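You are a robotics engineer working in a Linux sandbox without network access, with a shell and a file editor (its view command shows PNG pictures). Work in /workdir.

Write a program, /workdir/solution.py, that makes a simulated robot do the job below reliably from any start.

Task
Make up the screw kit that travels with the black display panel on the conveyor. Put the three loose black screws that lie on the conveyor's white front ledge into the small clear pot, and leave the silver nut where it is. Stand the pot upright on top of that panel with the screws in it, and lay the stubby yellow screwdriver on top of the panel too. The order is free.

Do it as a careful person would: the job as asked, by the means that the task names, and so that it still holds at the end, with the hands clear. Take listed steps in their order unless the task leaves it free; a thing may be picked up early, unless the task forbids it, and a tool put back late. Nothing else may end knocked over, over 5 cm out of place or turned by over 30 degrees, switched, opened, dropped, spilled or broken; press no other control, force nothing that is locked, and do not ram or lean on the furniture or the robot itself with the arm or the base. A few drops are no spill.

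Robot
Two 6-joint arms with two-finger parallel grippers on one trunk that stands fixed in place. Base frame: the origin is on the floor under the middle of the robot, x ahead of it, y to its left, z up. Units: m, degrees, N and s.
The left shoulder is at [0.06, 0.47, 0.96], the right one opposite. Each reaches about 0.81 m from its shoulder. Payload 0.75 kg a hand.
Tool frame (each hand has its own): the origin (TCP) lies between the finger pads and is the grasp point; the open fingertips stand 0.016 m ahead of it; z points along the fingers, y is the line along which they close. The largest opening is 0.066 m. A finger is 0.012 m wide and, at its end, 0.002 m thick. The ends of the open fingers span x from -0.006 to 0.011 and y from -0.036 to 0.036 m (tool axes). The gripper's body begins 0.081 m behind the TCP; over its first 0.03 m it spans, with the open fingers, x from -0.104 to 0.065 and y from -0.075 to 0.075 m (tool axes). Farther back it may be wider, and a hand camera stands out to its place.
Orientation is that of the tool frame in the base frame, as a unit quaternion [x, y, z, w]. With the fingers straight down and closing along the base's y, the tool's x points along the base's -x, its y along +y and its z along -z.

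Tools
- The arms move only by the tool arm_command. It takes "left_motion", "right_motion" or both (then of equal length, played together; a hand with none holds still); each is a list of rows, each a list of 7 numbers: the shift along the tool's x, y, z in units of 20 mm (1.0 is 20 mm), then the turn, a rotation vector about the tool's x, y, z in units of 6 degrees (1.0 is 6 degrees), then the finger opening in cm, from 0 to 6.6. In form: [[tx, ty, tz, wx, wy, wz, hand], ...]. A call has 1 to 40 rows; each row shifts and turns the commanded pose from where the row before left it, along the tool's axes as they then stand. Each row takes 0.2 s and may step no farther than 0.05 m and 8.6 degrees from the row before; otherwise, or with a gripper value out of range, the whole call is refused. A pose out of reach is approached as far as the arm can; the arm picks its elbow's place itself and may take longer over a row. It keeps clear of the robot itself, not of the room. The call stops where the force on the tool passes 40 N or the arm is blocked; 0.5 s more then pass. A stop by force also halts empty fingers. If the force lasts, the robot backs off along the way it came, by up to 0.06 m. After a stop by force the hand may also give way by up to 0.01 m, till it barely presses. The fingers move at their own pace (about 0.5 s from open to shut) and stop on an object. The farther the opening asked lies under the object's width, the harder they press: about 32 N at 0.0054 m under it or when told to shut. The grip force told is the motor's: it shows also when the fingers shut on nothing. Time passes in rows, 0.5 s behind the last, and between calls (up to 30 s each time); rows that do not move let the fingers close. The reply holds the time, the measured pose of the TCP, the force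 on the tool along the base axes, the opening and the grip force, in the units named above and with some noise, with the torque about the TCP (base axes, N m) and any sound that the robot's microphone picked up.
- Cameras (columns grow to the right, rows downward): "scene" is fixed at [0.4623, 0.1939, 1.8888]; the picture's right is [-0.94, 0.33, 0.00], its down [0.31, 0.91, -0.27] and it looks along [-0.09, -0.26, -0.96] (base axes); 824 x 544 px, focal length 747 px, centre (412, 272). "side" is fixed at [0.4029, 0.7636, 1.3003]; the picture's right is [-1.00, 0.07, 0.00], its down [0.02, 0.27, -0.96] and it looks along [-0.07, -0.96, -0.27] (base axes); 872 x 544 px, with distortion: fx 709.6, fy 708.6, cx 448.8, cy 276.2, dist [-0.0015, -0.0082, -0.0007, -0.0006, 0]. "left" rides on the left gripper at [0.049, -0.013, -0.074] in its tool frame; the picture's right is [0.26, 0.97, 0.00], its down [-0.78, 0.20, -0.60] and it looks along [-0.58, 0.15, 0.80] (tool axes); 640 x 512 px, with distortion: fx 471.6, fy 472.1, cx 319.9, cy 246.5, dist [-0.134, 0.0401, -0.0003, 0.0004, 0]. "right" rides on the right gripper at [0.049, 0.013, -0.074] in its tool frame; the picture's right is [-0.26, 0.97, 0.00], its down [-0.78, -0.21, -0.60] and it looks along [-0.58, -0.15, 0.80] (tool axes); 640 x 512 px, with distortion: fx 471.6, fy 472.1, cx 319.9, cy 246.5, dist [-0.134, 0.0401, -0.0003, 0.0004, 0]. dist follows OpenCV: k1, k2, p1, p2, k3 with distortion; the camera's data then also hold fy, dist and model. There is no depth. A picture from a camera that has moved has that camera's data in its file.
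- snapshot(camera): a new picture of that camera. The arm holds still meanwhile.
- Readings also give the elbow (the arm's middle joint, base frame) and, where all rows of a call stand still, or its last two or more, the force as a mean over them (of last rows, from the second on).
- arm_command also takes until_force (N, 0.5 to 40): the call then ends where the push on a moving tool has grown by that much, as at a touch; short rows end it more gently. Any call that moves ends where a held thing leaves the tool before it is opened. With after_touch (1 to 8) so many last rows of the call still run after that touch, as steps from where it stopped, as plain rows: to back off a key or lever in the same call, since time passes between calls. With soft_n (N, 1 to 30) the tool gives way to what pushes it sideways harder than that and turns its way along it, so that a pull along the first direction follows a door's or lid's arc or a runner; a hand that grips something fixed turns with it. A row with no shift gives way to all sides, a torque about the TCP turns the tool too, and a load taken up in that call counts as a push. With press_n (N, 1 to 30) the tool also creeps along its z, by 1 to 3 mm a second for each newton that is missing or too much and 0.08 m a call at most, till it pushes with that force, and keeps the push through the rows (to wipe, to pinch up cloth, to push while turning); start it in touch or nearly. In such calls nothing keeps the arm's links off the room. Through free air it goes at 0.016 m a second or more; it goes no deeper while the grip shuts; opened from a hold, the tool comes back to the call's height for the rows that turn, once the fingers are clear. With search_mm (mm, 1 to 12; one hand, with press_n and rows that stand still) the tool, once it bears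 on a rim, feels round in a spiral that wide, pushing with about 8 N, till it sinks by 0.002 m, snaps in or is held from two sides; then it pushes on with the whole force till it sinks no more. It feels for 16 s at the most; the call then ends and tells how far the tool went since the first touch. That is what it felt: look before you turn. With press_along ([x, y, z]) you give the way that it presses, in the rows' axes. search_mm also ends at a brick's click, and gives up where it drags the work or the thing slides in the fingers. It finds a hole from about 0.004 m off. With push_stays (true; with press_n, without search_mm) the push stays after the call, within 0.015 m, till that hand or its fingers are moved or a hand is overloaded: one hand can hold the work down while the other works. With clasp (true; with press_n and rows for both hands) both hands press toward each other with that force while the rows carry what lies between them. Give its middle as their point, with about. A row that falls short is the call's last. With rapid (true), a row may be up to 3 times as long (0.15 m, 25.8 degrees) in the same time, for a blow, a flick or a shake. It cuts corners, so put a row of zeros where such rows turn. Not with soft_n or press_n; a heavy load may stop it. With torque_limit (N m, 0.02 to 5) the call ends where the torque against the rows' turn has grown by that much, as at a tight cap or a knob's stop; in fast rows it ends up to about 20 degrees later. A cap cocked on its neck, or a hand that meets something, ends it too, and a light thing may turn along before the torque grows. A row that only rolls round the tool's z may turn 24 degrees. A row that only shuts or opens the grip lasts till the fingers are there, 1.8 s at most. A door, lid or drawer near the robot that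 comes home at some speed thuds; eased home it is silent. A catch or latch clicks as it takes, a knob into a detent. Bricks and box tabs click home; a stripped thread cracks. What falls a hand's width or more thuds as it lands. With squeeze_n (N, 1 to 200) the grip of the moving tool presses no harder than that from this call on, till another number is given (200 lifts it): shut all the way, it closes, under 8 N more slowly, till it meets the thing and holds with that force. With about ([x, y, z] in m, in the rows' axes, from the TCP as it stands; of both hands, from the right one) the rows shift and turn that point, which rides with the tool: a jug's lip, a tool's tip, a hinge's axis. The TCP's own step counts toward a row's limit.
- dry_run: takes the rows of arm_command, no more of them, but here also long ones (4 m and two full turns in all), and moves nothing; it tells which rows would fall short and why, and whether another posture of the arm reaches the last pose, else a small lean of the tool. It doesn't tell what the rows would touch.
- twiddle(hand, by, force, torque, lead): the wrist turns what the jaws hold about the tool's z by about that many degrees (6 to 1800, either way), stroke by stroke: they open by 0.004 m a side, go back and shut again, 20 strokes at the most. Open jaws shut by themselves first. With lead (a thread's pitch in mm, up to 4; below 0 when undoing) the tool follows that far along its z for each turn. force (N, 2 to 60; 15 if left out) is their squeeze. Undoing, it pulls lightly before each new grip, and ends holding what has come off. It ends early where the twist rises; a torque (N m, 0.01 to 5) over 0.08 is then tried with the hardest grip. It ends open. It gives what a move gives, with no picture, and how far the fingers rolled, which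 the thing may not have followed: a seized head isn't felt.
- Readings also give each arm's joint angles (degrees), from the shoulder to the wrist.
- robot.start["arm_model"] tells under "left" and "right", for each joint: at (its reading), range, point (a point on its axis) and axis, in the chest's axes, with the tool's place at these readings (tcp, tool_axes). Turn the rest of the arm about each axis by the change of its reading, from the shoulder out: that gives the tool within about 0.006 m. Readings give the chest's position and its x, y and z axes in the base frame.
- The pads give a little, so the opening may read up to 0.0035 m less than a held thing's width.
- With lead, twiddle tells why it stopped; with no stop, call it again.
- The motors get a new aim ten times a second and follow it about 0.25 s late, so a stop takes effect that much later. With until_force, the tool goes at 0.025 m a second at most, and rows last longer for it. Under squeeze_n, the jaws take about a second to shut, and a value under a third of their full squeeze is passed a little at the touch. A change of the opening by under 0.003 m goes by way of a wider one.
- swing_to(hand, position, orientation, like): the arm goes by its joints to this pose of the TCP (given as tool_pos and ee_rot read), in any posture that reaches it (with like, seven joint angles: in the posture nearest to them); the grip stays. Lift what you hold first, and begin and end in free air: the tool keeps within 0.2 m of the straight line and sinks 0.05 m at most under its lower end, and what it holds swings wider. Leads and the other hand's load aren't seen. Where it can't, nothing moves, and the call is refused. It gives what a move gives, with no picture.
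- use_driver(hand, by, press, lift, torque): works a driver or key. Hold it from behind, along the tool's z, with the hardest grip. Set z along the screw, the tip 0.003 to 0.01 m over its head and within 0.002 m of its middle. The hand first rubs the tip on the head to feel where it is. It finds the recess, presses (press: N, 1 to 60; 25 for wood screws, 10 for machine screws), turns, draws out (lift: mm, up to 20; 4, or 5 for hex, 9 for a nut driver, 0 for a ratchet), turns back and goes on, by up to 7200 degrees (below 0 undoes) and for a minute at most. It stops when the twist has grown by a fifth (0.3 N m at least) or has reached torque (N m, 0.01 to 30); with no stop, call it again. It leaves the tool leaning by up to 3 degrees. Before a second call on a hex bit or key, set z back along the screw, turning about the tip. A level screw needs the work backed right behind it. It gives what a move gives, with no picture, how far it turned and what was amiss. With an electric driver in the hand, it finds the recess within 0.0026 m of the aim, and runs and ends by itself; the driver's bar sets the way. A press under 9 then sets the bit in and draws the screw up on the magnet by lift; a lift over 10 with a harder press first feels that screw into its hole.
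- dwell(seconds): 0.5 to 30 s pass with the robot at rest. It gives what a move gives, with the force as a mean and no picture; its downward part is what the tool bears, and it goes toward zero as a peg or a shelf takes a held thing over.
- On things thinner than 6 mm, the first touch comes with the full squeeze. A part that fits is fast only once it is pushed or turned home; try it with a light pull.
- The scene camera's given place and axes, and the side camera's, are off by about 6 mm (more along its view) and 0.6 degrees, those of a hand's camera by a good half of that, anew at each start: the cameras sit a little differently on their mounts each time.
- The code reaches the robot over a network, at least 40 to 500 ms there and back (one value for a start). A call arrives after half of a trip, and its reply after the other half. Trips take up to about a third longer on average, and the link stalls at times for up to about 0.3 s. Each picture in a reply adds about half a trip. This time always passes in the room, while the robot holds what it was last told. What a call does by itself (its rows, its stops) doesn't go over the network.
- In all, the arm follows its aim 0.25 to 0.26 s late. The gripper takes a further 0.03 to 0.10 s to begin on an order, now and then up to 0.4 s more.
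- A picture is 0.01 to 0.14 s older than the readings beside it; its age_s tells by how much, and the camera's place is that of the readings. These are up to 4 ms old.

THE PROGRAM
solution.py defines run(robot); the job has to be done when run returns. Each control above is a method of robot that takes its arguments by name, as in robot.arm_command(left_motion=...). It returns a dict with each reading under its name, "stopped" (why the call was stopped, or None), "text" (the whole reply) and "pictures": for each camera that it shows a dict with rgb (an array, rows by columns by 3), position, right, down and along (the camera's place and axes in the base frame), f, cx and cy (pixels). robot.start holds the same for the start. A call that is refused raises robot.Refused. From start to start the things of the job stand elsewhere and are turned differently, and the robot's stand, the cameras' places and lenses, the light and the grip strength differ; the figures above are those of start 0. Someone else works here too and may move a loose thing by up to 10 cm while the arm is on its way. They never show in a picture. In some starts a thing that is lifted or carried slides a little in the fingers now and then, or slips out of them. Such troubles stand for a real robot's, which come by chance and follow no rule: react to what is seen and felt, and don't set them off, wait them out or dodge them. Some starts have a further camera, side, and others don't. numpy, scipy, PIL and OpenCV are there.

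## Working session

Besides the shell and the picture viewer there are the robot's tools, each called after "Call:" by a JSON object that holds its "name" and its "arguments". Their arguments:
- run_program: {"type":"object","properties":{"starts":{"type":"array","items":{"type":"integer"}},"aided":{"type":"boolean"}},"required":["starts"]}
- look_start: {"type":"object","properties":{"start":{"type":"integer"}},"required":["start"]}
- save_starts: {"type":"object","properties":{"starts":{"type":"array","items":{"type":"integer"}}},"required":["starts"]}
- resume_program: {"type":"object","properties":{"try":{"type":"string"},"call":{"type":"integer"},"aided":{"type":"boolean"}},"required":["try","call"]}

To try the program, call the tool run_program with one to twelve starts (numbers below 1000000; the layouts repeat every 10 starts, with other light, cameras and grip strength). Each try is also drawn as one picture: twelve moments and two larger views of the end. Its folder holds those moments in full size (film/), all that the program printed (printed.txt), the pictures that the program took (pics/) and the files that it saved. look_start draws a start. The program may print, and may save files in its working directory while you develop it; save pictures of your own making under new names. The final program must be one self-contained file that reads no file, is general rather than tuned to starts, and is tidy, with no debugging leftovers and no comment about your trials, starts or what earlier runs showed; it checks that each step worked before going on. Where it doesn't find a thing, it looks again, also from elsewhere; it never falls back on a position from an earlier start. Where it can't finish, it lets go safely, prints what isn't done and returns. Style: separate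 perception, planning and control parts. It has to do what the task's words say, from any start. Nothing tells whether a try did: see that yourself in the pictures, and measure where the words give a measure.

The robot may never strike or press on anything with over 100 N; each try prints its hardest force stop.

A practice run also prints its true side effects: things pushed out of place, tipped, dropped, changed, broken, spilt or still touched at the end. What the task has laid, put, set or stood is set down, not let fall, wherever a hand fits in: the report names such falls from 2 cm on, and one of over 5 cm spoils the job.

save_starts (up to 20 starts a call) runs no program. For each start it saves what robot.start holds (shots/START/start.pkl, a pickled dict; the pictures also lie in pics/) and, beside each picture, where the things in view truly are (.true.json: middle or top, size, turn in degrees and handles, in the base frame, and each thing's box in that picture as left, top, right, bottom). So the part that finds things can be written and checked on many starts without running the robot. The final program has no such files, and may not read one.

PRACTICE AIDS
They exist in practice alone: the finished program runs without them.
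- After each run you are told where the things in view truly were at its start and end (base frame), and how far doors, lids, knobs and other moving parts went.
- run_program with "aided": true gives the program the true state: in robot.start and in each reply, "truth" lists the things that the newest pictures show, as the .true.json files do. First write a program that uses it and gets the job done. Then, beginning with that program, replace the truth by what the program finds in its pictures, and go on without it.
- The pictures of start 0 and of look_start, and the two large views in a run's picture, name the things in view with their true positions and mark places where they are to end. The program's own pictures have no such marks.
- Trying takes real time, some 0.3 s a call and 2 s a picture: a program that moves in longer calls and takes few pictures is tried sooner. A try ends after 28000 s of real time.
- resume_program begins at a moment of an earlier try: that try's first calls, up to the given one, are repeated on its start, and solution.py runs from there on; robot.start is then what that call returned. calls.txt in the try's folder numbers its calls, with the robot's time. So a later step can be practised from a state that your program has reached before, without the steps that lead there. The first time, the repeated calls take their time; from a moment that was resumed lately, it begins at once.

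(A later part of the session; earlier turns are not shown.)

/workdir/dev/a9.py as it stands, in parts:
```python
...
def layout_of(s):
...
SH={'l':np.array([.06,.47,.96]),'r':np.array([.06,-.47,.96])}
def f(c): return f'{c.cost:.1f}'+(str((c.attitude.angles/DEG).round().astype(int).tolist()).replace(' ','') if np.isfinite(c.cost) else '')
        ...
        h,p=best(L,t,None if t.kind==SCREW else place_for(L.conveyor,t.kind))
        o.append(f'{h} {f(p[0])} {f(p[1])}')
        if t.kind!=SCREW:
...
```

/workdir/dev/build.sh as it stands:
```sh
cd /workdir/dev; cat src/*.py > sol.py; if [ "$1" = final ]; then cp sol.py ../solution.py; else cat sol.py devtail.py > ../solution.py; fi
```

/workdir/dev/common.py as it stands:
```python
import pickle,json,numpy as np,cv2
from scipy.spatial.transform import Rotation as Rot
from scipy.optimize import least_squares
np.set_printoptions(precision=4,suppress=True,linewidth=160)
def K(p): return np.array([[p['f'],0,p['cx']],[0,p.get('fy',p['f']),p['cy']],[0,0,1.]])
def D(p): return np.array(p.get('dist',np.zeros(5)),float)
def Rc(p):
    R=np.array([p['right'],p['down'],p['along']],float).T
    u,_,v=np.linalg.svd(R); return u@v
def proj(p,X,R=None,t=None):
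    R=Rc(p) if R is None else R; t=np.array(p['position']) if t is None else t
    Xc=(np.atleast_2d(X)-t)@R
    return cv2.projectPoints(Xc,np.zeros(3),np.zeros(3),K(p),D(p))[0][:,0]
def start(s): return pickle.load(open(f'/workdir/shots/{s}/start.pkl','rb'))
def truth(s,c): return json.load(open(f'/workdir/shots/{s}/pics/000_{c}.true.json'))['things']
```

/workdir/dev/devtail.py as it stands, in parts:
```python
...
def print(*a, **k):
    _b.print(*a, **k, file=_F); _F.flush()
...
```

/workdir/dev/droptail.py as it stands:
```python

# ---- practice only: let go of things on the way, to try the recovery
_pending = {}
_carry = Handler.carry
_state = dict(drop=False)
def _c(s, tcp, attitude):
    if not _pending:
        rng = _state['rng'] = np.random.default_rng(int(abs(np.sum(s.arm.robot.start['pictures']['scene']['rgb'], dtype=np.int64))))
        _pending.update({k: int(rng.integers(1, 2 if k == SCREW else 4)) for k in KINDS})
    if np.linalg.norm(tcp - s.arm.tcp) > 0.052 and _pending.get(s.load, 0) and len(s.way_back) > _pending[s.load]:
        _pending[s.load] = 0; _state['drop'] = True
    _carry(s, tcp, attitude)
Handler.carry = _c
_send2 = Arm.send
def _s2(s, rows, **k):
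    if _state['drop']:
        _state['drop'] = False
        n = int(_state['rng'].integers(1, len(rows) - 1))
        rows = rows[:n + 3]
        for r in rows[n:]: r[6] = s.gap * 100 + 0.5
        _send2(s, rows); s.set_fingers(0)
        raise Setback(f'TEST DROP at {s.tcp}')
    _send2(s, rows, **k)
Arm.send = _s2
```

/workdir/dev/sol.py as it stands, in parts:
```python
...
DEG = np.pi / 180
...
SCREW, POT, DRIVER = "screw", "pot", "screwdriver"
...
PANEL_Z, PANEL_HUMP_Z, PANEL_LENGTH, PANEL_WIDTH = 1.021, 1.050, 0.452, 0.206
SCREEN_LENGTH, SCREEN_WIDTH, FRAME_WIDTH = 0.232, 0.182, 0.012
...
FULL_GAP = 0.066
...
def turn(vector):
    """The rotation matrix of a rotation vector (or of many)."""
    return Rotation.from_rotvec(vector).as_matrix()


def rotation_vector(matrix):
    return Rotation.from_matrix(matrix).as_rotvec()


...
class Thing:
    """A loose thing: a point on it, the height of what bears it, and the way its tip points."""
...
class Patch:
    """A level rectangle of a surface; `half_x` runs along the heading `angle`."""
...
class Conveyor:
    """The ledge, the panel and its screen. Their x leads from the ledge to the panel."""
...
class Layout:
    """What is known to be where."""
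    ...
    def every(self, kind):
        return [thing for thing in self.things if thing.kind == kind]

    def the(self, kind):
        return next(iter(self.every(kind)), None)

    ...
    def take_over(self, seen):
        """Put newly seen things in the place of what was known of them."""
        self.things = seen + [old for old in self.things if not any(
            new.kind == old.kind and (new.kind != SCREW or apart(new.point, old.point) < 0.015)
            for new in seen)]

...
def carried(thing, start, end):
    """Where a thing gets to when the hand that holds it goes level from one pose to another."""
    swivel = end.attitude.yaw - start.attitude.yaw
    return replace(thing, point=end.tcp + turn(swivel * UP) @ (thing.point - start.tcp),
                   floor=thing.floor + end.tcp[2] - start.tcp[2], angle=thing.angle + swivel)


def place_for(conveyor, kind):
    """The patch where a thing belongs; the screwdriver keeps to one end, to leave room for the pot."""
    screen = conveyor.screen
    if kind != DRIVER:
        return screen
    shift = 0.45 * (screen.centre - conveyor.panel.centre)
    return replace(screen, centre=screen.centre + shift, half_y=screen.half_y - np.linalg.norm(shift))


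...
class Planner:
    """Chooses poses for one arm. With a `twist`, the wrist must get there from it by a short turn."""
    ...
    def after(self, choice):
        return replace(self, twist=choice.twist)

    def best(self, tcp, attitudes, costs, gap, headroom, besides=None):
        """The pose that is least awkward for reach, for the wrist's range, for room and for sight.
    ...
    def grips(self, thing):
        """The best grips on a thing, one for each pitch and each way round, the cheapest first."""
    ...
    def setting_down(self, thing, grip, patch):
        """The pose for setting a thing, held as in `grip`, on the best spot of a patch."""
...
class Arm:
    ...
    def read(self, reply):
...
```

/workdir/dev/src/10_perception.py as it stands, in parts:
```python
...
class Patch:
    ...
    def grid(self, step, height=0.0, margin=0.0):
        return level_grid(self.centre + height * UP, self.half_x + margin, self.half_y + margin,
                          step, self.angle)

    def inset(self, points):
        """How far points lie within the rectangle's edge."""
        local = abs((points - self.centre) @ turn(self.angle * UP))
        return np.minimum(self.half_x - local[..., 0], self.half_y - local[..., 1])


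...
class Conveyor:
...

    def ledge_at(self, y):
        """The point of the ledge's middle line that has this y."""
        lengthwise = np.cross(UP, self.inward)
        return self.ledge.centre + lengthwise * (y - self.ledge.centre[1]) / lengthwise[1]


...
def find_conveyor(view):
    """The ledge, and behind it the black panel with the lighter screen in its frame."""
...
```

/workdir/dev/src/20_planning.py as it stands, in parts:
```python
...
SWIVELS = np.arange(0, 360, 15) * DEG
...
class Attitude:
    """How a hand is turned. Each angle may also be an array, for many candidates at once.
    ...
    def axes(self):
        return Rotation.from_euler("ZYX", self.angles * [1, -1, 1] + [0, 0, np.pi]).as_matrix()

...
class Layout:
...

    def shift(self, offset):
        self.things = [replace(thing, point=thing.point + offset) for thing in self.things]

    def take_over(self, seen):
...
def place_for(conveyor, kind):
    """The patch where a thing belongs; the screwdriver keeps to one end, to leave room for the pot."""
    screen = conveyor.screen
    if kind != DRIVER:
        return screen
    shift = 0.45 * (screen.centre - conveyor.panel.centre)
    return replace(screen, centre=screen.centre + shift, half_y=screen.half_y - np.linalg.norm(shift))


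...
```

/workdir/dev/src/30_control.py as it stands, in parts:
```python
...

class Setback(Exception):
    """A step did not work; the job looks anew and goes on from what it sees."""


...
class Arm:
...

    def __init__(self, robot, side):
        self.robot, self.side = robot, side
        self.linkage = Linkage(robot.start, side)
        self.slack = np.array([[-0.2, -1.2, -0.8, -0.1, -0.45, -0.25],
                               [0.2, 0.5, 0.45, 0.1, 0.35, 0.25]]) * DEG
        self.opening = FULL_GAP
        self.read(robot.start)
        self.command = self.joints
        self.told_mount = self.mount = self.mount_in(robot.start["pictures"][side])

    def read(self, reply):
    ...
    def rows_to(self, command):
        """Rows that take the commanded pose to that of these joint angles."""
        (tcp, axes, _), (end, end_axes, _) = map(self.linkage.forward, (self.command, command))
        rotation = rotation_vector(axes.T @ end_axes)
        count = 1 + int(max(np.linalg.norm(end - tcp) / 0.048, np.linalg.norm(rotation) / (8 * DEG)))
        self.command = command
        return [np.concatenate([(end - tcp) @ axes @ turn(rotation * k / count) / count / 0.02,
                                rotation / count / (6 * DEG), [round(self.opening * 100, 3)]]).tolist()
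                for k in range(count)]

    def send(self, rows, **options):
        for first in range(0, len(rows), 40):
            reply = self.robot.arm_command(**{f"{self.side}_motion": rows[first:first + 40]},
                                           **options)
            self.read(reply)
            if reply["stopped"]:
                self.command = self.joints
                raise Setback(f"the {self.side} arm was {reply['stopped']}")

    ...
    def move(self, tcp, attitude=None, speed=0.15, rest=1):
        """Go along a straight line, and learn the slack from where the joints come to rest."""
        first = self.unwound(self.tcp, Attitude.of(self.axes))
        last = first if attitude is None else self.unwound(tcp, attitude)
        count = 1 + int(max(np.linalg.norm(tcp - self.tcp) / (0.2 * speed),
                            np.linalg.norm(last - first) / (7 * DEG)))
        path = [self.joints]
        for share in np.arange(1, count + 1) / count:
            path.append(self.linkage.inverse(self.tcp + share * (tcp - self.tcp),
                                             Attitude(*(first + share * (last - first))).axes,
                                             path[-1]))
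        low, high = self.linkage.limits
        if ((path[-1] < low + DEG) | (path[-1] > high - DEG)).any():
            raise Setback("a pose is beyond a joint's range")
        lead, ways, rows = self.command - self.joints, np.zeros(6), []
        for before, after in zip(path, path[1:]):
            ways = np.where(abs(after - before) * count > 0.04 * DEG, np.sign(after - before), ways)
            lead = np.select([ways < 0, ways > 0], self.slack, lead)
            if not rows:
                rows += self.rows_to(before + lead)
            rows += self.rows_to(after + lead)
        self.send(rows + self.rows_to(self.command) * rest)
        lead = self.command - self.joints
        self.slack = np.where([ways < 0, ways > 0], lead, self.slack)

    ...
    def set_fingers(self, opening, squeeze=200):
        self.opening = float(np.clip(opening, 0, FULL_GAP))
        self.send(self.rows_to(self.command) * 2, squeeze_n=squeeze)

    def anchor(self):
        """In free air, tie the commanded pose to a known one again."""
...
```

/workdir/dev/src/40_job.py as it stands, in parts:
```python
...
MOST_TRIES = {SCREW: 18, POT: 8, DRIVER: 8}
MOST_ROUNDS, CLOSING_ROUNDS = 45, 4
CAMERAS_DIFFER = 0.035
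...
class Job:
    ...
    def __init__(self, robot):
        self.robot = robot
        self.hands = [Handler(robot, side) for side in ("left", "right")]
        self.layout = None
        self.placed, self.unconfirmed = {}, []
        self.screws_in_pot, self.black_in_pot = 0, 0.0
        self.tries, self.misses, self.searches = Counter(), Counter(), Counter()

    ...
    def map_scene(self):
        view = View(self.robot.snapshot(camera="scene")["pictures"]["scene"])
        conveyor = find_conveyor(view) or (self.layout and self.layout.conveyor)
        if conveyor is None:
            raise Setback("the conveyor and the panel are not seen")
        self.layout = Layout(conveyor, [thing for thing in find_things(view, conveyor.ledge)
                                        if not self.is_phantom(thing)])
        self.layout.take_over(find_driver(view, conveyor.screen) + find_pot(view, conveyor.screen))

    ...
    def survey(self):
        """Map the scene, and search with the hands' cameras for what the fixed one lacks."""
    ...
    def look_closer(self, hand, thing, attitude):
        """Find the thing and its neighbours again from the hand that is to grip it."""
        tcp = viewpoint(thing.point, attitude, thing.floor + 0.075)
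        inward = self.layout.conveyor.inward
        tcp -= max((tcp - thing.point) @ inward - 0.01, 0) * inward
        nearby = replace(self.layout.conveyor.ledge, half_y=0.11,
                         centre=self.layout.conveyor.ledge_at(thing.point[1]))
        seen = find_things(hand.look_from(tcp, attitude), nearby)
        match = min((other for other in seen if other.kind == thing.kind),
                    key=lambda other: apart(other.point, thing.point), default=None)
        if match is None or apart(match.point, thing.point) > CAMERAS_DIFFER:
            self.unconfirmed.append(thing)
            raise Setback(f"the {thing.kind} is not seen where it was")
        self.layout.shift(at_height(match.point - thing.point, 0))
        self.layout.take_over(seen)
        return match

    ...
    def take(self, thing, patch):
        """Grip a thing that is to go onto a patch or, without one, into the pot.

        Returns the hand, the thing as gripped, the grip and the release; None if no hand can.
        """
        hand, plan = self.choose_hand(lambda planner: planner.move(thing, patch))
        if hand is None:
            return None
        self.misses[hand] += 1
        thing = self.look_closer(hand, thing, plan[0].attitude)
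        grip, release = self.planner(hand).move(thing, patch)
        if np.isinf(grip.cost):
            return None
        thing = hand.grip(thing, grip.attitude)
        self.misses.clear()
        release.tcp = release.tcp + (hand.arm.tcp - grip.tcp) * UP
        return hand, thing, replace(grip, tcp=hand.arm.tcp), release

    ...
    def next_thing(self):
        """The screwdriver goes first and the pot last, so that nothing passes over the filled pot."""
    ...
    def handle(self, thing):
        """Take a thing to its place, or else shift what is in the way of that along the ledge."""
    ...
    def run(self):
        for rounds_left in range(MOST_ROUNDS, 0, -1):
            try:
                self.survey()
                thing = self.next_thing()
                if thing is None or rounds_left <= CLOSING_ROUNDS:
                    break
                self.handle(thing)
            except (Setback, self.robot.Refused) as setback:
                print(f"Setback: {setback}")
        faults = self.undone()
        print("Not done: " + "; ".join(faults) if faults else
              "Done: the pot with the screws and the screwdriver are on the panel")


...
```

```bash
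cd /workdir/dev; cat > d3.py <<'E'
from a9 import *
np.set_printoptions(precision=3,suppress=True,linewidth=200)
for s in range(10): print(s,layout_of(s).conveyor.panel.centre,[(t.kind[:3],t.point[:2]) for t in layout_of(s).things if t.kind!=SCREW])
scr=np.array([0.56,0.07,1.021])
c=Conveyor(Patch(np.array([0.358,0,0.9]),0.065,0.5),Patch(scr-[0,0.098,0],PANEL_WIDTH/2,PANEL_LENGTH/2),Patch(scr,SCREEN_WIDTH/2,SCREEN_LENGTH/2))
pot=Thing(POT,np.array([0.3495,-0.0989,0.9229]),0.9)
L=Layout(c,[pot,Thing(DRIVER,np.array([0.5553,0.0943,1.0375]),1.021,170*DEG)])
for h in SH:
    p=Planner(SH[h],L)
    for g in p.grips(pot):
        if np.isfinite(g.cost):
            r=p.after(g).setting_down(pot,g,c.screen); r2=p.setting_down(pot,g,c.screen)
            print(h,f(g),round(g.twist/DEG),f(r),f(r2),r2.tcp)
E
python3 d3.py
```

```text
0 [ 0.562 -0.031  1.021] [('pot', array([ 0.349, -0.094])), ('scr', array([0.379, 0.177]))]
1 [0.512 0.019 1.021] [('pot', array([ 0.321, -0.043])), ('scr', array([0.285, 0.2  ]))]
2 [0.512 0.069 1.021] [('pot', array([ 0.332, -0.027])), ('scr', array([0.328, 0.277]))]
3 [0.512 0.019 1.021] [('pot', array([ 0.305, -0.071])), ('scr', array([0.338, 0.265]))]
4 [0.512 0.019 1.021] [('pot', array([ 0.329, -0.034])), ('scr', array([0.326, 0.144]))]
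5 [0.562 0.069 1.021] [('pot', array([0.363, 0.006])), ('scr', array([0.362, 0.271]))]
6 [ 0.562 -0.031  1.021] [('pot', array([ 0.374, -0.108])), ('scr', array([0.373, 0.084]))]
7 [0.512 0.019 1.021] [('pot', array([ 0.301, -0.051])), ('scr', array([0.278, 0.228]))]
8 [0.512 0.069 1.021] [('pot', array([ 0.303, -0.029])), ('scr', array([0.272, 0.219]))]
9 [ 0.512 -0.031  1.021] [('pot', array([ 0.306, -0.095])), ('scr', array([0.298, 0.154]))]
l 1.1[-43,36,0] 35 inf inf [ 0.499 -0.009  1.034]
l 1.1[277,36,0] 325 inf inf [ 0.5   -0.008  1.034]
l 1.5[277,30,0] 330 inf inf [ 0.5   -0.007  1.036]
l 1.5[-43,30,0] 30 inf inf [ 0.498 -0.008  1.036]
l 2.1[-43,42,0] 44 inf inf [ 0.499 -0.009  1.033]
l 2.1[267,42,0] 302 inf inf [ 0.5   -0.009  1.033]
r 0.0[82,6,0] 33 inf inf [ 0.5   -0.013  1.039]
r 0.0[262,6,0] 208 inf inf [ 0.5   -0.007  1.039]
r 0.1[92,0,0] 40 inf inf [ 0.5   -0.012  1.039]
r 0.1[262,0,0] 210 inf inf [ 0.5   -0.008  1.039]
r 0.1[82,12,0] 36 inf inf [ 0.5   -0.013  1.038]
r 0.1[272,12,0] 216 inf inf [ 0.5   -0.007  1.038]
r 0.3[82,18,0] 41 inf inf [ 0.5   -0.013  1.037]
r 0.3[282,18,0] 223 inf inf [ 0.499 -0.007  1.037]
r 0.5[362,-6,0] 313 inf inf [ 0.498 -0.01   1.039]
r 0.5[92,-6,0] 38 inf inf [ 0.5   -0.012  1.039]
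r 0.5[72,24,0] 33 inf inf [ 0.499 -0.013  1.036]
r 0.5[292,24,0] 230 inf inf [ 0.499 -0.007  1.036]
r 0.7[72,30,0] 41 inf inf [ 0.499 -0.013  1.036]
r 0.7[302,30,0] 236 inf inf [ 0.499 -0.008  1.036]
r 0.9[102,-12,0] 45 inf inf [ 0.5   -0.012  1.039]
r 0.9[242,-12,0] 192 inf inf [ 0.501 -0.008  1.039]
r 1.1[62,36,0] 31 inf inf [ 0.499 -0.012  1.034]
r 1.1[302,36,0] 235 inf inf [ 0.499 -0.008  1.034]
r 1.3[102,-18,0] 44 inf inf [ 0.5   -0.012  1.039]
r 1.3[252,-18,0] 208 inf inf [ 0.501 -0.008  1.039]
r 1.8[122,-24,0] 58 inf inf [ 0.501 -0.011  1.039]
r 1.8[272,-24,0] 240 inf inf [ 0.5   -0.008  1.039]
r 2.1[62,42,0] 50 inf inf [ 0.5   -0.011  1.033]
r 2.1[302,42,0] 234 inf inf [ 0.5   -0.009  1.033]
```

```bash
cd /workdir/dev; python3 - <<'E'
import re
p='src/20_planning.py'; s=open(p).read()
s=s.replace("shift = 0.45 * (screen.centre","shift = 0.66 * (screen.centre")
open(p,'w').write(s)
E
sh build.sh; cat > d4.py <<'E'
from a9 import *
import sol
np.set_printoptions(precision=3,suppress=True,linewidth=200)
rng=np.random.default_rng(int(sys.argv[1]))
for s in map(int,sys.argv[2:]):
  for k in range(8):
    L=layout_of(s); t0=time.time(); o=[]
    e=np.r_[rng.uniform(-0.005,0.028),rng.uniform(-0.03,0.03),0]
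    c=L.conveyor; L=Layout(Conveyor(*[replace(p,centre=p.centre+e) for p in (c.ledge,c.panel,c.screen)]),[replace(t,point=t.point+e) for t in L.things if t.kind!=SCREW])
    d=L.the(DRIVER); d.angle+=rng.uniform(-.4,.4)
    for t in L.every(DRIVER)+L.every(POT):
        h,p=best(L,t,place_for(L.conveyor,t.kind))
        o.append(f'{h} {f(p[0])} {f(p[1])}')
        if np.isfinite(p[1].cost):
            th=carried(t,*p)
            o[-1]+=f' {((th.point-L.conveyor.screen.centre)[:2]*1e3).round()} {th.angle/DEG%360:.0f}'
            th.point=th.point+np.r_[rng.normal(0,0.008,2),0]; th.angle+=rng.normal(0,0.1)
            L.take_over([th])
    print(s,(e[:2]*1e3).round(),' | '.join(o),round(time.time()-t0,1),flush=True)
E
(python3 d4.py 0 0 5 > /tmp/a.txt &  python3 d4.py 1 6 9 > /tmp/b.txt; wait; cat /tmp/a.txt /tmp/b.txt)
```

```text
0 [ 16. -14.] l 1.4[10,42,0] 3.7[340,42,0] [ 0. 65.] 160 | l 1.4[-42,42,0] 3.1[-27,42,0] [-40. -20.] 15 5.0
0 [26. 19.] l 1.4[8,42,0] 3.6[353,42,0] [ 0. 65.] 173 | l 1.4[-40,42,0] 2.6[-25,42,0] [-40. -20.] 15 4.5
0 [ 5. -5.] l 1.1[9,36,0] 3.9[339,36,0] [ 0. 65.] 159 | l 1.4[-43,42,0] 2.4[-28,42,0] [-20. -20.] 15 4.4
0 [27. 11.] l 1.4[38,42,0] 3.8[353,42,0] [ 0. 65.] 173 | l 1.4[270,42,0] 2.8[300,42,0] [-40. -20.] 30 4.4
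0 [11. 23.] l 1.4[51,42,0] 3.3[351,42,0] [20. 65.] 171 | l 1.4[269,42,0] 2.3[299,42,0] [-20. -20.] 30 4.9
0 [ 24. -16.] l 1.4[37,42,0] 4.3[337,42,0] [ 0. 65.] 157 | l 1.6[-42,42,0] 2.9[-27,42,0] [-40.   0.] 15 4.3
0 [  6. -21.] l 1.4[29,42,0] 3.5[344,42,0] [ 0. 65.] 164 | l 1.4[-43,42,0] 3.0[-28,42,0] [-40. -20.] 15 4.7
0 [ 14. -12.] l 1.4[39,42,0] 3.7[339,42,0] [ 0. 65.] 159 | l 1.4[-42,42,0] 2.5[-27,42,0] [-20.   0.] 15 4.7
5 [10. 27.] l 0.7[29,30,0] 3.0[359,30,0] [20. 65.] 179 | l 0.7[-34,30,0] 0.8[-4,30,0] [-20.   0.] 30 5.4
5 [11.  2.] l 0.7[42,30,0] 3.3[357,30,0] [ 0. 65.] 177 | l 1.1[-36,36,0] 1.3[-6,36,0] [-20. -20.] 30 5.8
5 [26. 28.] l 0.7[7,30,0] 3.1[7,30,0] [ 0. 65.] 187 | l 1.1[-33,36,0] 1.2[-3,36,0] [-20. -20.] 30 5.1
5 [22. -1.] l 1.1[17,36,0] 3.1[362,36,0] [20. 65.] 182 | l 1.1[285,36,0] 1.4[300,36,0] [-20. -20.] 15 5.7
5 [-4. 14.] l 0.5[34,24,0] 3.2[364,24,0] [ 0. 65.] 184 | l 0.7[-36,30,0] 1.2[-6,30,0] [-20. -20.] 30 6.1
5 [-3. 20.] l 0.7[9,30,0] 2.8[9,30,0] [20. 65.] 189 | l 0.7[-36,30,0] 1.0[-6,30,0] [-20. -20.] 30 5.4
5 [ 24. -16.] l 1.1[12,36,0] 3.3[357,36,0] [20. 65.] 177 | l 1.4[-46,42,0] 1.0[-16,42,0] [-20. -20.] 30 5.8
5 [ 9. 19.] l 0.7[35,30,0] 3.1[365,30,0] [20. 65.] 185 | l 0.7[-35,30,0] 1.2[-5,30,0] [-20. -20.] 30 5.7
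6 [12. 27.] l 1.1[302,36,0] 4.3[302,36,0] [-40.  45.] 122 | l 1.4[-39,42,0] 2.5[-24,42,0] [-20. -40.] 15 5.5
6 [-4. 15.] l 1.1[320,36,0] 3.0[350,36,0] [ 0. 65.] 170 | l 1.4[-41,42,0] 1.6[-26,42,0] [-20. -20.] 15 5.3
6 [  2. -14.] l 1.4[329,42,0] 3.3[344,42,0] [-0. 65.] 164 | l 2.0[-42,42,0] 2.3[-27,42,0] [-20.   0.] 15 6.0
6 [  4. -20.] l 1.4[340,42,0] 3.4[340,42,0] [ 0. 65.] 160 | l 2.3[-42,42,0] 2.3[-27,42,0] [-20.  -0.] 15 5.2
6 [-4.  2.] l 1.4[316,42,0] 2.8[346,42,0] [20. 65.] 166 | l 1.4[-42,42,0] 1.8[-27,42,0] [-20.   0.] 15 4.9
6 [12.  1.] l 1.4[330,42,0] 3.3[345,42,0] [ 0. 65.] 165 | l 1.7[289,42,0] 2.3[304,42,0] [-20. -20.] 15 4.3
6 [  1. -25.] l 1.4[334,42,0] 3.6[349,42,0] [ 0. 65.] 169 | r 1.4[297,42,0] 3.1[387,42,0] [-60. -80.] 90 3.9
6 [19. 20.] l 1.3[303,30,-4] 5.0[318,30,-4] [-20.  65.] 143 | l 1.4[-39,42,0] 2.4[-24,42,0] [-40. -20.] 15 4.1
9 [25. -5.] l 1.1[58,36,0] 3.5[343,36,0] [ 0. 65.] 163 | l 1.4[-45,42,0] 1.5[-30,42,0] [-20. -20.] 15 5.3
9 [ 3. 16.] l 0.7[41,30,0] 3.3[356,30,0] [20. 65.] 176 | l 1.1[-46,36,0] 1.2[-16,36,0] [-20. -20.] 30 5.9
9 [ 18. -19.] l 1.1[49,36,0] 3.5[349,36,0] [ 0. 65.] 169 | l 1.4[-46,42,0] 1.8[-31,42,0] [-20. -20.] 15 5.1
9 [19.  9.] l 1.1[51,36,0] 3.2[351,36,0] [20. 65.] 171 | l 1.4[275,42,0] 1.2[290,42,0] [-20. -20.] 15 5.5
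9 [ 28. -15.] l 1.1[43,36,0] 3.4[343,36,0] [ 0. 65.] 163 | l 1.4[-45,42,0] 1.9[-30,42,0] [-20. -20.] 15 5.5
9 [ 9. 10.] l 0.7[52,30,0] 3.4[352,30,0] [ 0. 65.] 172 | l 1.1[-45,36,0] 1.2[-15,36,0] [-20.   0.] 30 5.3
9 [ -1. -18.] l 0.7[44,30,0] 3.4[344,30,0] [ 0. 65.] 164 | l 1.4[273,42,0] 1.5[288,42,0] [-20. -20.] 15 5.1
9 [20.  6.] l 0.7[73,30,0] 3.6[343,30,0] [ 0. 65.] 163 | l 1.4[275,42,0] 1.4[290,42,0] [-20. -20.] 15 5.3
```

```bash
cd /workdir; cat runs/*/trace.txt | grep -E "^Setback|^SETBACK" | sed 's/[0-9.-]\+/N/g' | cut -c1-200 | sort | uniq -c | sort -rn | head -40; grep -h -A12 "arm was" runs/011_start46/trace.txt runs/011_start51/trace.txt | grep -v "^~    " | cut -c1-180
```

```text
     73 Setback: a pose is beyond a joint's range
     17 Setback: a pose is out of reach
     16 SETBACK the screw is not where it was
     15 Setback: the screw is not seen where it was
     10 Setback: TEST DROP at [N N N]
      8 Setback: the left arm was stopped in row N (left hand): the force on the tool passed its limit at N N (the readings are from after the stop); the commanded pose is now the measured one
      7 Setback: the screwdriver is not seen where it was
      7 Setback: the left arm was stopped in row N (left hand): the arm was blocked (hand on something outside); the commanded pose is now the measured one
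      3 Setback: the left arm was stopped in row N (left hand): the held thing left the tool; the commanded pose is now the measured one
      3 Setback: TEST DROP at [ N N  N]
      2 Setback: the right arm was stopped in row N (right hand): the held thing left the tool; the commanded pose is now the measured one
      2 Setback: the pot is not seen where it was
      2 Setback: the left hand does not get to where it is sent
      2 Setback: TEST DROP at [N N  N]
      2 SETBACK no hand can take a screw to the pot
      1 Setback: the screw is not held: the gap is N mm
      1 Setback: the right hand does not get to where it is sent
      1 Setback: the right arm was stopped in row N (right hand): the force on the tool passed its limit at N N (the readings are from after the stop); the commanded pose is now the measured one
      1 Setback: TEST DROP at [N N N  ]
      1 Setback: TEST DROP at [N  N N]
      1 Setback: TEST DROP at [ N N  N ]
      1 Setback: TEST DROP at [ N N   N]
      1 SETBACK the screwdriver is not where it was
      1 SETBACK the pot is not where it was
      1 SETBACK the left arm was stopped in row N (left hand): the held thing left the tool; the commanded pose is now the measured one
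Setback: the right arm was stopped in row 5 (right hand): the held thing left the tool; the commanded pose is now the measured one
~  r t=197.9 to [ 0.3498 -0.0151  1.0032] by [ 0.  0. 50.] err [0.1 3.5 0.1] F [ -6.5 -10.  -10.1] gap 0.0
~  r t=199.9 to [ 0.3359 -0.0338  1.1   ] by [-14.  -22.2  96.7] err [-1.2  0.9 -1.8] F [ -3.9  -7.7 -11.7] gap 0.0
~  r t=203.3 to [ 0.26   -0.4701  1.1   ] by [ -74.7 -437.2    1.8] err [-3.  -0.3  1.7] F [10.8  1.7  6. ] gap 0.066
#  pic 25 scene
> map_scene () -> None (screwdriver[0.5574 0.0972 1.0375]@161/f1.0210, pot[ 0.3718 -0.1077  0.9257]@0/f0.9000, screw[0.3617 0.0095 0.9035]@160/f0.9000, screw[ 0.3701 -0.1759  0.903
> choose_hand (.) -> (right, ([0.36 att[16. 12.  0.] [ 0.3684 -0.1764  0.9162]], [0.26 att[0. 8. 0.] [ 0.3685 -0.1077  0.9312]])) 
~  r t=211.1 to [ 0.3801 -0.1721  0.9901] by [ 123.2  298.6 -111.5] err [-1.8 -6.8  9.1] F [-11.  -11.6  -3.5] gap 0.066
~  r t=212.5 to [ 0.3801 -0.1721  0.9901] by [ 1.8  6.8 -9.1] err [ 0.2 -0.3 -0.4] F [ -9.9 -11.3  -4.5] gap 0.066
#  pic 26 right
> look_closer (right, screw[ 0.3701 -0.1759  0.9035]@16/f0.9000, att[16. 12.  0.]) -> screw[ 0.37   -0.1812  0.9035]@11/f0.9000 (pot[ 0.3742 -0.1116  0.9294]@0/f0.9000, screw[ 0.37
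~  r t=215.6 to [ 0.3682 -0.1815  0.9622] by [-11.2 -10.9 -27.6] err [3.8 4.8 0.3] F [7.  5.1 5.5] gap 0.04
~  r t=217.0 to [ 0.3682 -0.1815  0.9622] by [-3.8 -4.8 -0.3] err [-1.1  2.7 -6.7] F [10.5 10.6  3.5] gap 0.04
--
Setback: the right arm was stopped in row 6 (right hand): the held thing left the tool; the commanded pose is now the measured one
~  r t=321.4 to [ 0.3684 -0.1103  0.985 ] by [ 0.  0. 50.] err [ 0.5  0.9 10.6] F [-0.6 -1.9 -9.6] gap 0.0
~  r t=323.4 to [ 0.3528 -0.1282  1.1   ] by [-16.1 -18.8 104.4] err [-1.4 -1.9  2.3] F [-0.6 -2.1 -9.6] gap 0.0
~  r t=326.9 to [ 0.26   -0.4701  1.1   ] by [ -91.4 -340.    -2.3] err [-1.3 -1.8  1.9] F [11.4  1.1  7. ] gap 0.0658
#  pic 46 scene
> map_scene () -> None (screwdriver[0.5574 0.0973 1.0375]@161/f1.0210, pot[ 0.372  -0.1067  0.9269]@0/f0.9000)
> choose_hand (.) -> (right, ([0.08 att[-15.  27.   0.] [ 0.3524 -0.3978  1.0971]])) 
~  r t=334.1 to [ 0.3524 -0.3978  1.0971] by [94.1 74.2 -4.3] err [-0.2  0.5  1.3] F [2.3 1.  8.2] gap 0.0658
~  r t=335.4 to [ 0.3524 -0.3978  1.0971] by [ 0.2 -0.5 -1.3] err [-1.3  7.9 -1.4] F [3.4 2.6 5.6] gap 0.0658
~  r t=336.8 to [ 0.3524 -0.3978  1.0971] by [ 1.3 -7.9  1.4] err [ 1.9 -2.2 -1.6] F [7.4 5.5 8.1] gap 0.0658
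~  r t=338.2 to [ 0.3524 -0.3978  1.0971] by [-1.9  2.2  1.6] err [-0.3 -1.1  0.3] F [-1.9 -4.2 -9.2] gap 0.0658
#  pic 47 right
> choose_hand (.) -> (right, ([0.00 att[ 0. 27.  0.] [ 0.3528 -0.32    1.0971]])) 
--
Setback: the left arm was stopped in row 6 (left hand): the held thing left the tool; the commanded pose is now the measured one
~  l t=237.0 to [0.2788 0.0092 1.1   ] by [-15.9  33.6 135.8] err [4.2 0.7 3.8] F [ -1.5   5.  -10.6] gap 0.0
~  l t=241.2 to [0.26   0.4699 1.1   ] by [-23.  460.   -3.8] err [-2.8  2.1  3.5] F [10.7 -0.6  6.4] gap 0.0659
#  pic 42 scene
> map_scene () -> None (screwdriver[0.5131 0.2118 1.0375]@-5/f1.0210, pot[ 0.321  -0.0304  0.9328]@0/f0.9000, screw[0.2779 0.014  0.9035]@-2/f0.9000)
> choose_hand (.) -> (right, ([0.29 att[-2.  6.  4.] [0.2774 0.013  0.9168]], [0.08 att[345.   4.   0.] [ 0.3182 -0.0297  0.9386]])) 
~  r t=249.7 to [0.2879 0.0074 0.9906] by [  31.   475.1 -114.3] err [ 1.  -3.8 -8.2] F [-10.  -23.8  -8.3] gap 0.0655
#  pic 43 right
> look_closer (right, screw[0.2779 0.014  0.9035]@-2/f0.9000, att[-2.  6.  4.]) -> screw[ 0.2762 -0.0106  0.9035]@-5/f0.9000 (pot[ 0.3125 -0.0565  0.9269]@0/f0.9000, screw[ 0.2762 
~  r t=252.6 to [ 0.2759 -0.0106  0.9622] by [-12.  -12.5 -20.6] err [  0.1   1.2 -12.5] F [10.4 22.3  4.8] gap 0.0396
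~  r t=253.8 to [ 0.2759 -0.0106  0.9622] by [-0.1 -1.2 12.5] err [1.4 2.2 5.5] F [-2.5 -3.5 -9.3] gap 0.0396
#  pic 44 right
> see (right) -> screw[ 0.2778 -0.0114  0.9035]@-6/f0.9000 
```

```bash
cd /workdir/dev; python3 - <<'E'
def sub(p,a,b):
    s=open(p).read(); assert s.count(a)==1,(p,a,s.count(a)); open(p,'w').write(s.replace(a,b))
P,Q,C,J='src/10_perception.py','src/20_planning.py','src/30_control.py','src/40_job.py'
sub(P,'''    def inset(self, points):''','''    def shifted(self, offset):
        return replace(self, centre=self.centre + offset)

    def inset(self, points):''')
sub(P,'''    def ledge_at(self, y):''','''    def shifted(self, offset):
        return Conveyor(*(patch.shifted(offset) for patch in (self.ledge, self.panel, self.screen)))

    def ledge_at(self, y):''')
sub(Q,'''    def shift(self, offset):
''','''    def shift(self, offset):
        self.conveyor = self.conveyor.shifted(offset)
''')
sub(Q,'''    return replace(screen, centre=screen.centre + shift, half_y=screen.half_y - np.linalg.norm(shift))''',
'''    return replace(screen.shifted(shift), half_y=screen.half_y - np.linalg.norm(shift))''')
sub(C,'''    """

    def __init__(self, robot, side):
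        self.robot''','''    """
    MOST_SLACK = np.array([1.0, 3.6, 2.4, 1.2, 1.2, 1.4]) * DEG

    def __init__(self, robot, side):
        self.robot''')
sub(C,'''        self.opening = FULL_GAP
        self.read''','''        self.opening, self.knocks = FULL_GAP, 0
        self.read''')
sub(C,'''                self.command = self.joints
                raise''','''                self.command = self.joints
                self.knocks += "left the tool" not in reply["stopped"]
                raise''')
sub(C,'''        lead = self.command - self.joints
        self.slack''','''        lead = np.clip(self.command - self.joints, -self.MOST_SLACK, self.MOST_SLACK)
        self.slack''')
sub(J,'''        self.layout = None
        self.placed''','''        self.conveyor = self.layout = None
        self.placed''')
sub(J,'''        conveyor = find_conveyor(view) or (self.layout and self.layout.conveyor)''','''        conveyor = self.conveyor = find_conveyor(view) or self.conveyor''')
sub(J,'''        """Find the thing and its neighbours again from the hand that is to grip it."""''',
'''        """Find the thing again from the hand that is to grip it, and fit the layout to that."""''')
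sub(J,'''        thing = self.look_closer(hand, thing, plan[0].attitude)
''','''        thing = self.look_closer(hand, thing, plan[0].attitude)
        patch = patch and patch.shifted(self.layout.conveyor.ledge.centre - self.conveyor.ledge.centre)
''')
sub(J,'''        for rounds_left in range(MOST_ROUNDS, 0, -1):
            try:
                self.survey()
                thing = self.next_thing()
                if thing is None or rounds_left <= CLOSING_ROUNDS:
                    break
                self.handle(thing)
            except (Setback, self.robot.Refused) as setback:
                print(f"Setback: {setback}")
''','''        rounds_left = MOST_ROUNDS
        while rounds_left:
            rounds_left -= 1
            try:
                self.survey()
                thing = self.next_thing()
                if thing is None or rounds_left < CLOSING_ROUNDS:
                    break
                self.handle(thing)
            except (Setback, self.robot.Refused) as setback:
                print(f"Setback: {setback}")
            if sum(hand.arm.knocks for hand in self.hands) > MOST_KNOCKS:
                rounds_left = min(rounds_left, CLOSING_ROUNDS)
''')
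sub(J,"MOST_ROUNDS, CLOSING_ROUNDS = 45, 4","MOST_ROUNDS, CLOSING_ROUNDS, MOST_KNOCKS = 45, 4, 4")
sub('droptail.py',"        _send2(s, rows); s.set_fingers(0)\n","        _send2(s, rows); s.set_fingers(0); s.anchor()\n")
E
grep -n "park\b\|def park" src/40_job.py | head -3; grep -n -B3 -A3 "beyond a joint" ../runs/012_start38/trace.txt | head -30 | cut -c1-200;  grep -l "out of reach\|beyond a joint" ../runs/*/trace.txt
```

```text
20:    def park(self):
35:        """At the park place, turn the wrist to the same side of its stop as this twist."""
52:        self.park()
82-Setback: the left arm was stopped in row 5 (left hand): the force on the tool passed its limit at 52 N (the readings are from after the stop); the commanded pose is now the measured one
83-#  TEXT 94.8 ['stops so far: 15, the hardest at 60 N', 'stopped in row 5 (left hand): the force on the tool passed its limit at 51 N (the readings are from after the stop); the commanded pose is no
84-Setback: the left arm was stopped in row 5 (left hand): the force on the tool passed its limit at 51 N (the readings are from after the stop); the commanded pose is now the measured one
85:Setback: a pose is beyond a joint's range
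86:Setback: a pose is beyond a joint's range
87:Setback: a pose is beyond a joint's range
88:Setback: a pose is beyond a joint's range
89:Setback: a pose is beyond a joint's range
90:Setback: a pose is beyond a joint's range
91:Setback: a pose is beyond a joint's range
92:Setback: a pose is beyond a joint's range
93:Setback: a pose is beyond a joint's range
94:Setback: a pose is beyond a joint's range
95:Setback: a pose is beyond a joint's range
96:Setback: a pose is beyond a joint's range
97:Setback: a pose is beyond a joint's range
98:Setback: a pose is beyond a joint's range
99:Setback: a pose is beyond a joint's range
100:Setback: a pose is beyond a joint's range
101:Setback: a pose is beyond a joint's range
102:Setback: a pose is beyond a joint's range
103:Setback: a pose is beyond a joint's range
104:Setback: a pose is beyond a joint's range
105:Setback: a pose is beyond a joint's range
106:Setback: a pose is beyond a joint's range
107:Setback: a pose is beyond a joint's range
108:Setback: a pose is beyond a joint's range
109:Setback: a pose is beyond a joint's range
110:Setback: a pose is beyond a joint's range
111:Setback: a pose is beyond a joint's range
../runs/008_start0/trace.txt
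../runs/008_start1/trace.txt
../runs/008_start6/trace.txt
../runs/012_start38/trace.txt
../runs/012_start49/trace.txt
```

```bash
cd /workdir/dev; awk 'length>100{print FILENAME":"FNR": "$0}' src/*.py; which pyflakes flake8 pycodestyle pylint; python3 -m pyflakes sol.py
```

```text
src/10_perception.py:188:     The step is taken over `reach` to either side, and must exceed the change just beyond the outline
src/20_planning.py:169:     """The TCP for gripping a thing. For a screw the fingertips stand on either side of its shank."""
src/20_planning.py:212:     """The patch where a thing belongs; the screwdriver keeps to one end, to leave room for the pot."""
src/20_planning.py:222:     """Chooses poses for one arm. With a `twist`, the wrist must get there from it by a short turn."""
src/20_planning.py:282:         attitudes = Attitude.grid(np.arange(0, 360, 15), np.arange(-12, 37, 4), np.arange(-16, 17, 4))
src/30_control.py:122:         count = 1 + int(max(np.linalg.norm(end - tcp) / 0.048, np.linalg.norm(rotation) / (8 * DEG)))
src/30_control.py:125:                                 rotation / count / (6 * DEG), [round(self.opening * 100, 3)]]).tolist()
src/30_control.py:181:         """Sink in small steps to about that height of the TCP, until the hand stops; then ease off."""
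src/40_job.py:285:         patch = patch and patch.shifted(self.layout.conveyor.ledge.centre - self.conveyor.ledge.centre)
src/40_job.py:328:         """The screwdriver goes first and the pot last, so that nothing passes over the filled pot."""which: no pyflakes in (/usr/local/sbin:/usr/local/bin:/usr/sbin:/usr/bin:/sbin:/bin)
which: no flake8 in (/usr/local/sbin:/usr/local/bin:/usr/sbin:/usr/bin:/sbin:/bin)
which: no pycodestyle in (/usr/local/sbin:/usr/local/bin:/usr/sbin:/usr/bin:/sbin:/bin)
which: no pylint in (/usr/local/sbin:/usr/local/bin:/usr/sbin:/usr/bin:/sbin:/bin)
python3.13: No module named pyflakes
```

```bash
cd /workdir/dev; python3 - <<'E'
def sub(p,a,b):
    s=open(p).read(); assert s.count(a)==1,(p,a,s.count(a)); open(p,'w').write(s.replace(a,b))
P,Q,C,J='src/10_perception.py','src/20_planning.py','src/30_control.py','src/40_job.py'
sub(P,'''    The step is taken over `reach` to either side, and must exceed the change just beyond the outline
    and along it. A `filled` pot must also be black inside.''','''    The step is taken over `reach` to either side, and must exceed the change just beyond the
    outline and along it. A `filled` pot must also be black inside.''')
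sub(Q,"For a screw the fingertips stand on either side of its shank.","For a screw the fingertips stand beside its shank.")
sub(Q,"the screwdriver keeps to one end, to leave room for the pot.","the screwdriver keeps to one end, away from the pot.")
sub(Q,"With a `twist`, the wrist must get there from it by a short turn.","With a `twist`, they lie within a short turn of the wrist.")
sub(Q,'''        attitudes = Attitude.grid(np.arange(0, 360, 15), np.arange(-12, 37, 4), np.arange(-16, 17, 4))
''','''        attitudes = Attitude.grid(SWIVELS / DEG, np.arange(-12, 37, 4), np.arange(-16, 17, 4))
''')
sub(C,'''        rotation = rotation_vector(axes.T @ end_axes)
        count = 1 + int(max(np.linalg.norm(end - tcp) / 0.048, np.linalg.norm(rotation) / (8 * DEG)))
        self.command = command
        return [np.concatenate([(end - tcp) @ axes @ turn(rotation * k / count) / count / 0.02,
                                rotation / count / (6 * DEG), [round(self.opening * 100, 3)]]).tolist()
                for k in range(count)]
''','''        shift, rotation = (end - tcp) @ axes, rotation_vector(axes.T @ end_axes)
        count = 1 + int(max(np.linalg.norm(shift) / 0.048, np.linalg.norm(rotation) / (8 * DEG)))
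        self.command = command
        return [np.concatenate([shift @ turn(rotation * k / count) / count / ROW_SHIFT_UNIT,
                                rotation / count / ROW_TURN_UNIT,
                                [round(self.opening * 100, 3)]]).tolist() for k in range(count)]
''')
sub(C,'''        for first in range(0, len(rows), 40):
            reply = self.robot.arm_command(**{f"{self.side}_motion": rows[first:first + 40]},
''','''        for first in range(0, len(rows), MOST_ROWS):
            reply = self.robot.arm_command(**{f"{self.side}_motion": rows[first:first + MOST_ROWS]},
''')
sub(C,'''class Setback(Exception):''','''ROW_SHIFT_UNIT, ROW_TURN_UNIT, ROW_SECONDS, MOST_ROWS = 0.02, 6 * DEG, 0.2, 40
MOST_SLACK = np.array([1.0, 3.6, 2.4, 1.2, 1.2, 1.4]) * DEG


class Setback(Exception):''')
sub(C,'''    MOST_SLACK = np.array([1.0, 3.6, 2.4, 1.2, 1.2, 1.4]) * DEG

    def''','''
    def''')
sub(C,"-self.MOST_SLACK, self.MOST_SLACK","-MOST_SLACK, MOST_SLACK")
sub(C,"(0.2 * speed)","(ROW_SECONDS * speed)")
sub(C,"Sink in small steps to about that height of the TCP, until the hand stops; then ease off.","Sink in small steps to about that height of the TCP, till it stops; then ease off.")
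sub(J,'''        patch = patch and patch.shifted(self.layout.conveyor.ledge.centre - self.conveyor.ledge.centre)
''','''        if patch:
            patch = patch.shifted(self.layout.conveyor.ledge.centre - self.conveyor.ledge.centre)
''')
sub(J,"The screwdriver goes first and the pot last, so that nothing passes over the filled pot.","The screwdriver goes first and the pot last, so nothing passes over the filled pot.")
E
awk 'length>100{print FILENAME":"FNR": "$0}' src/*.py; sh build.sh; python3 -c "import sol"
```

```text
(no output)
```

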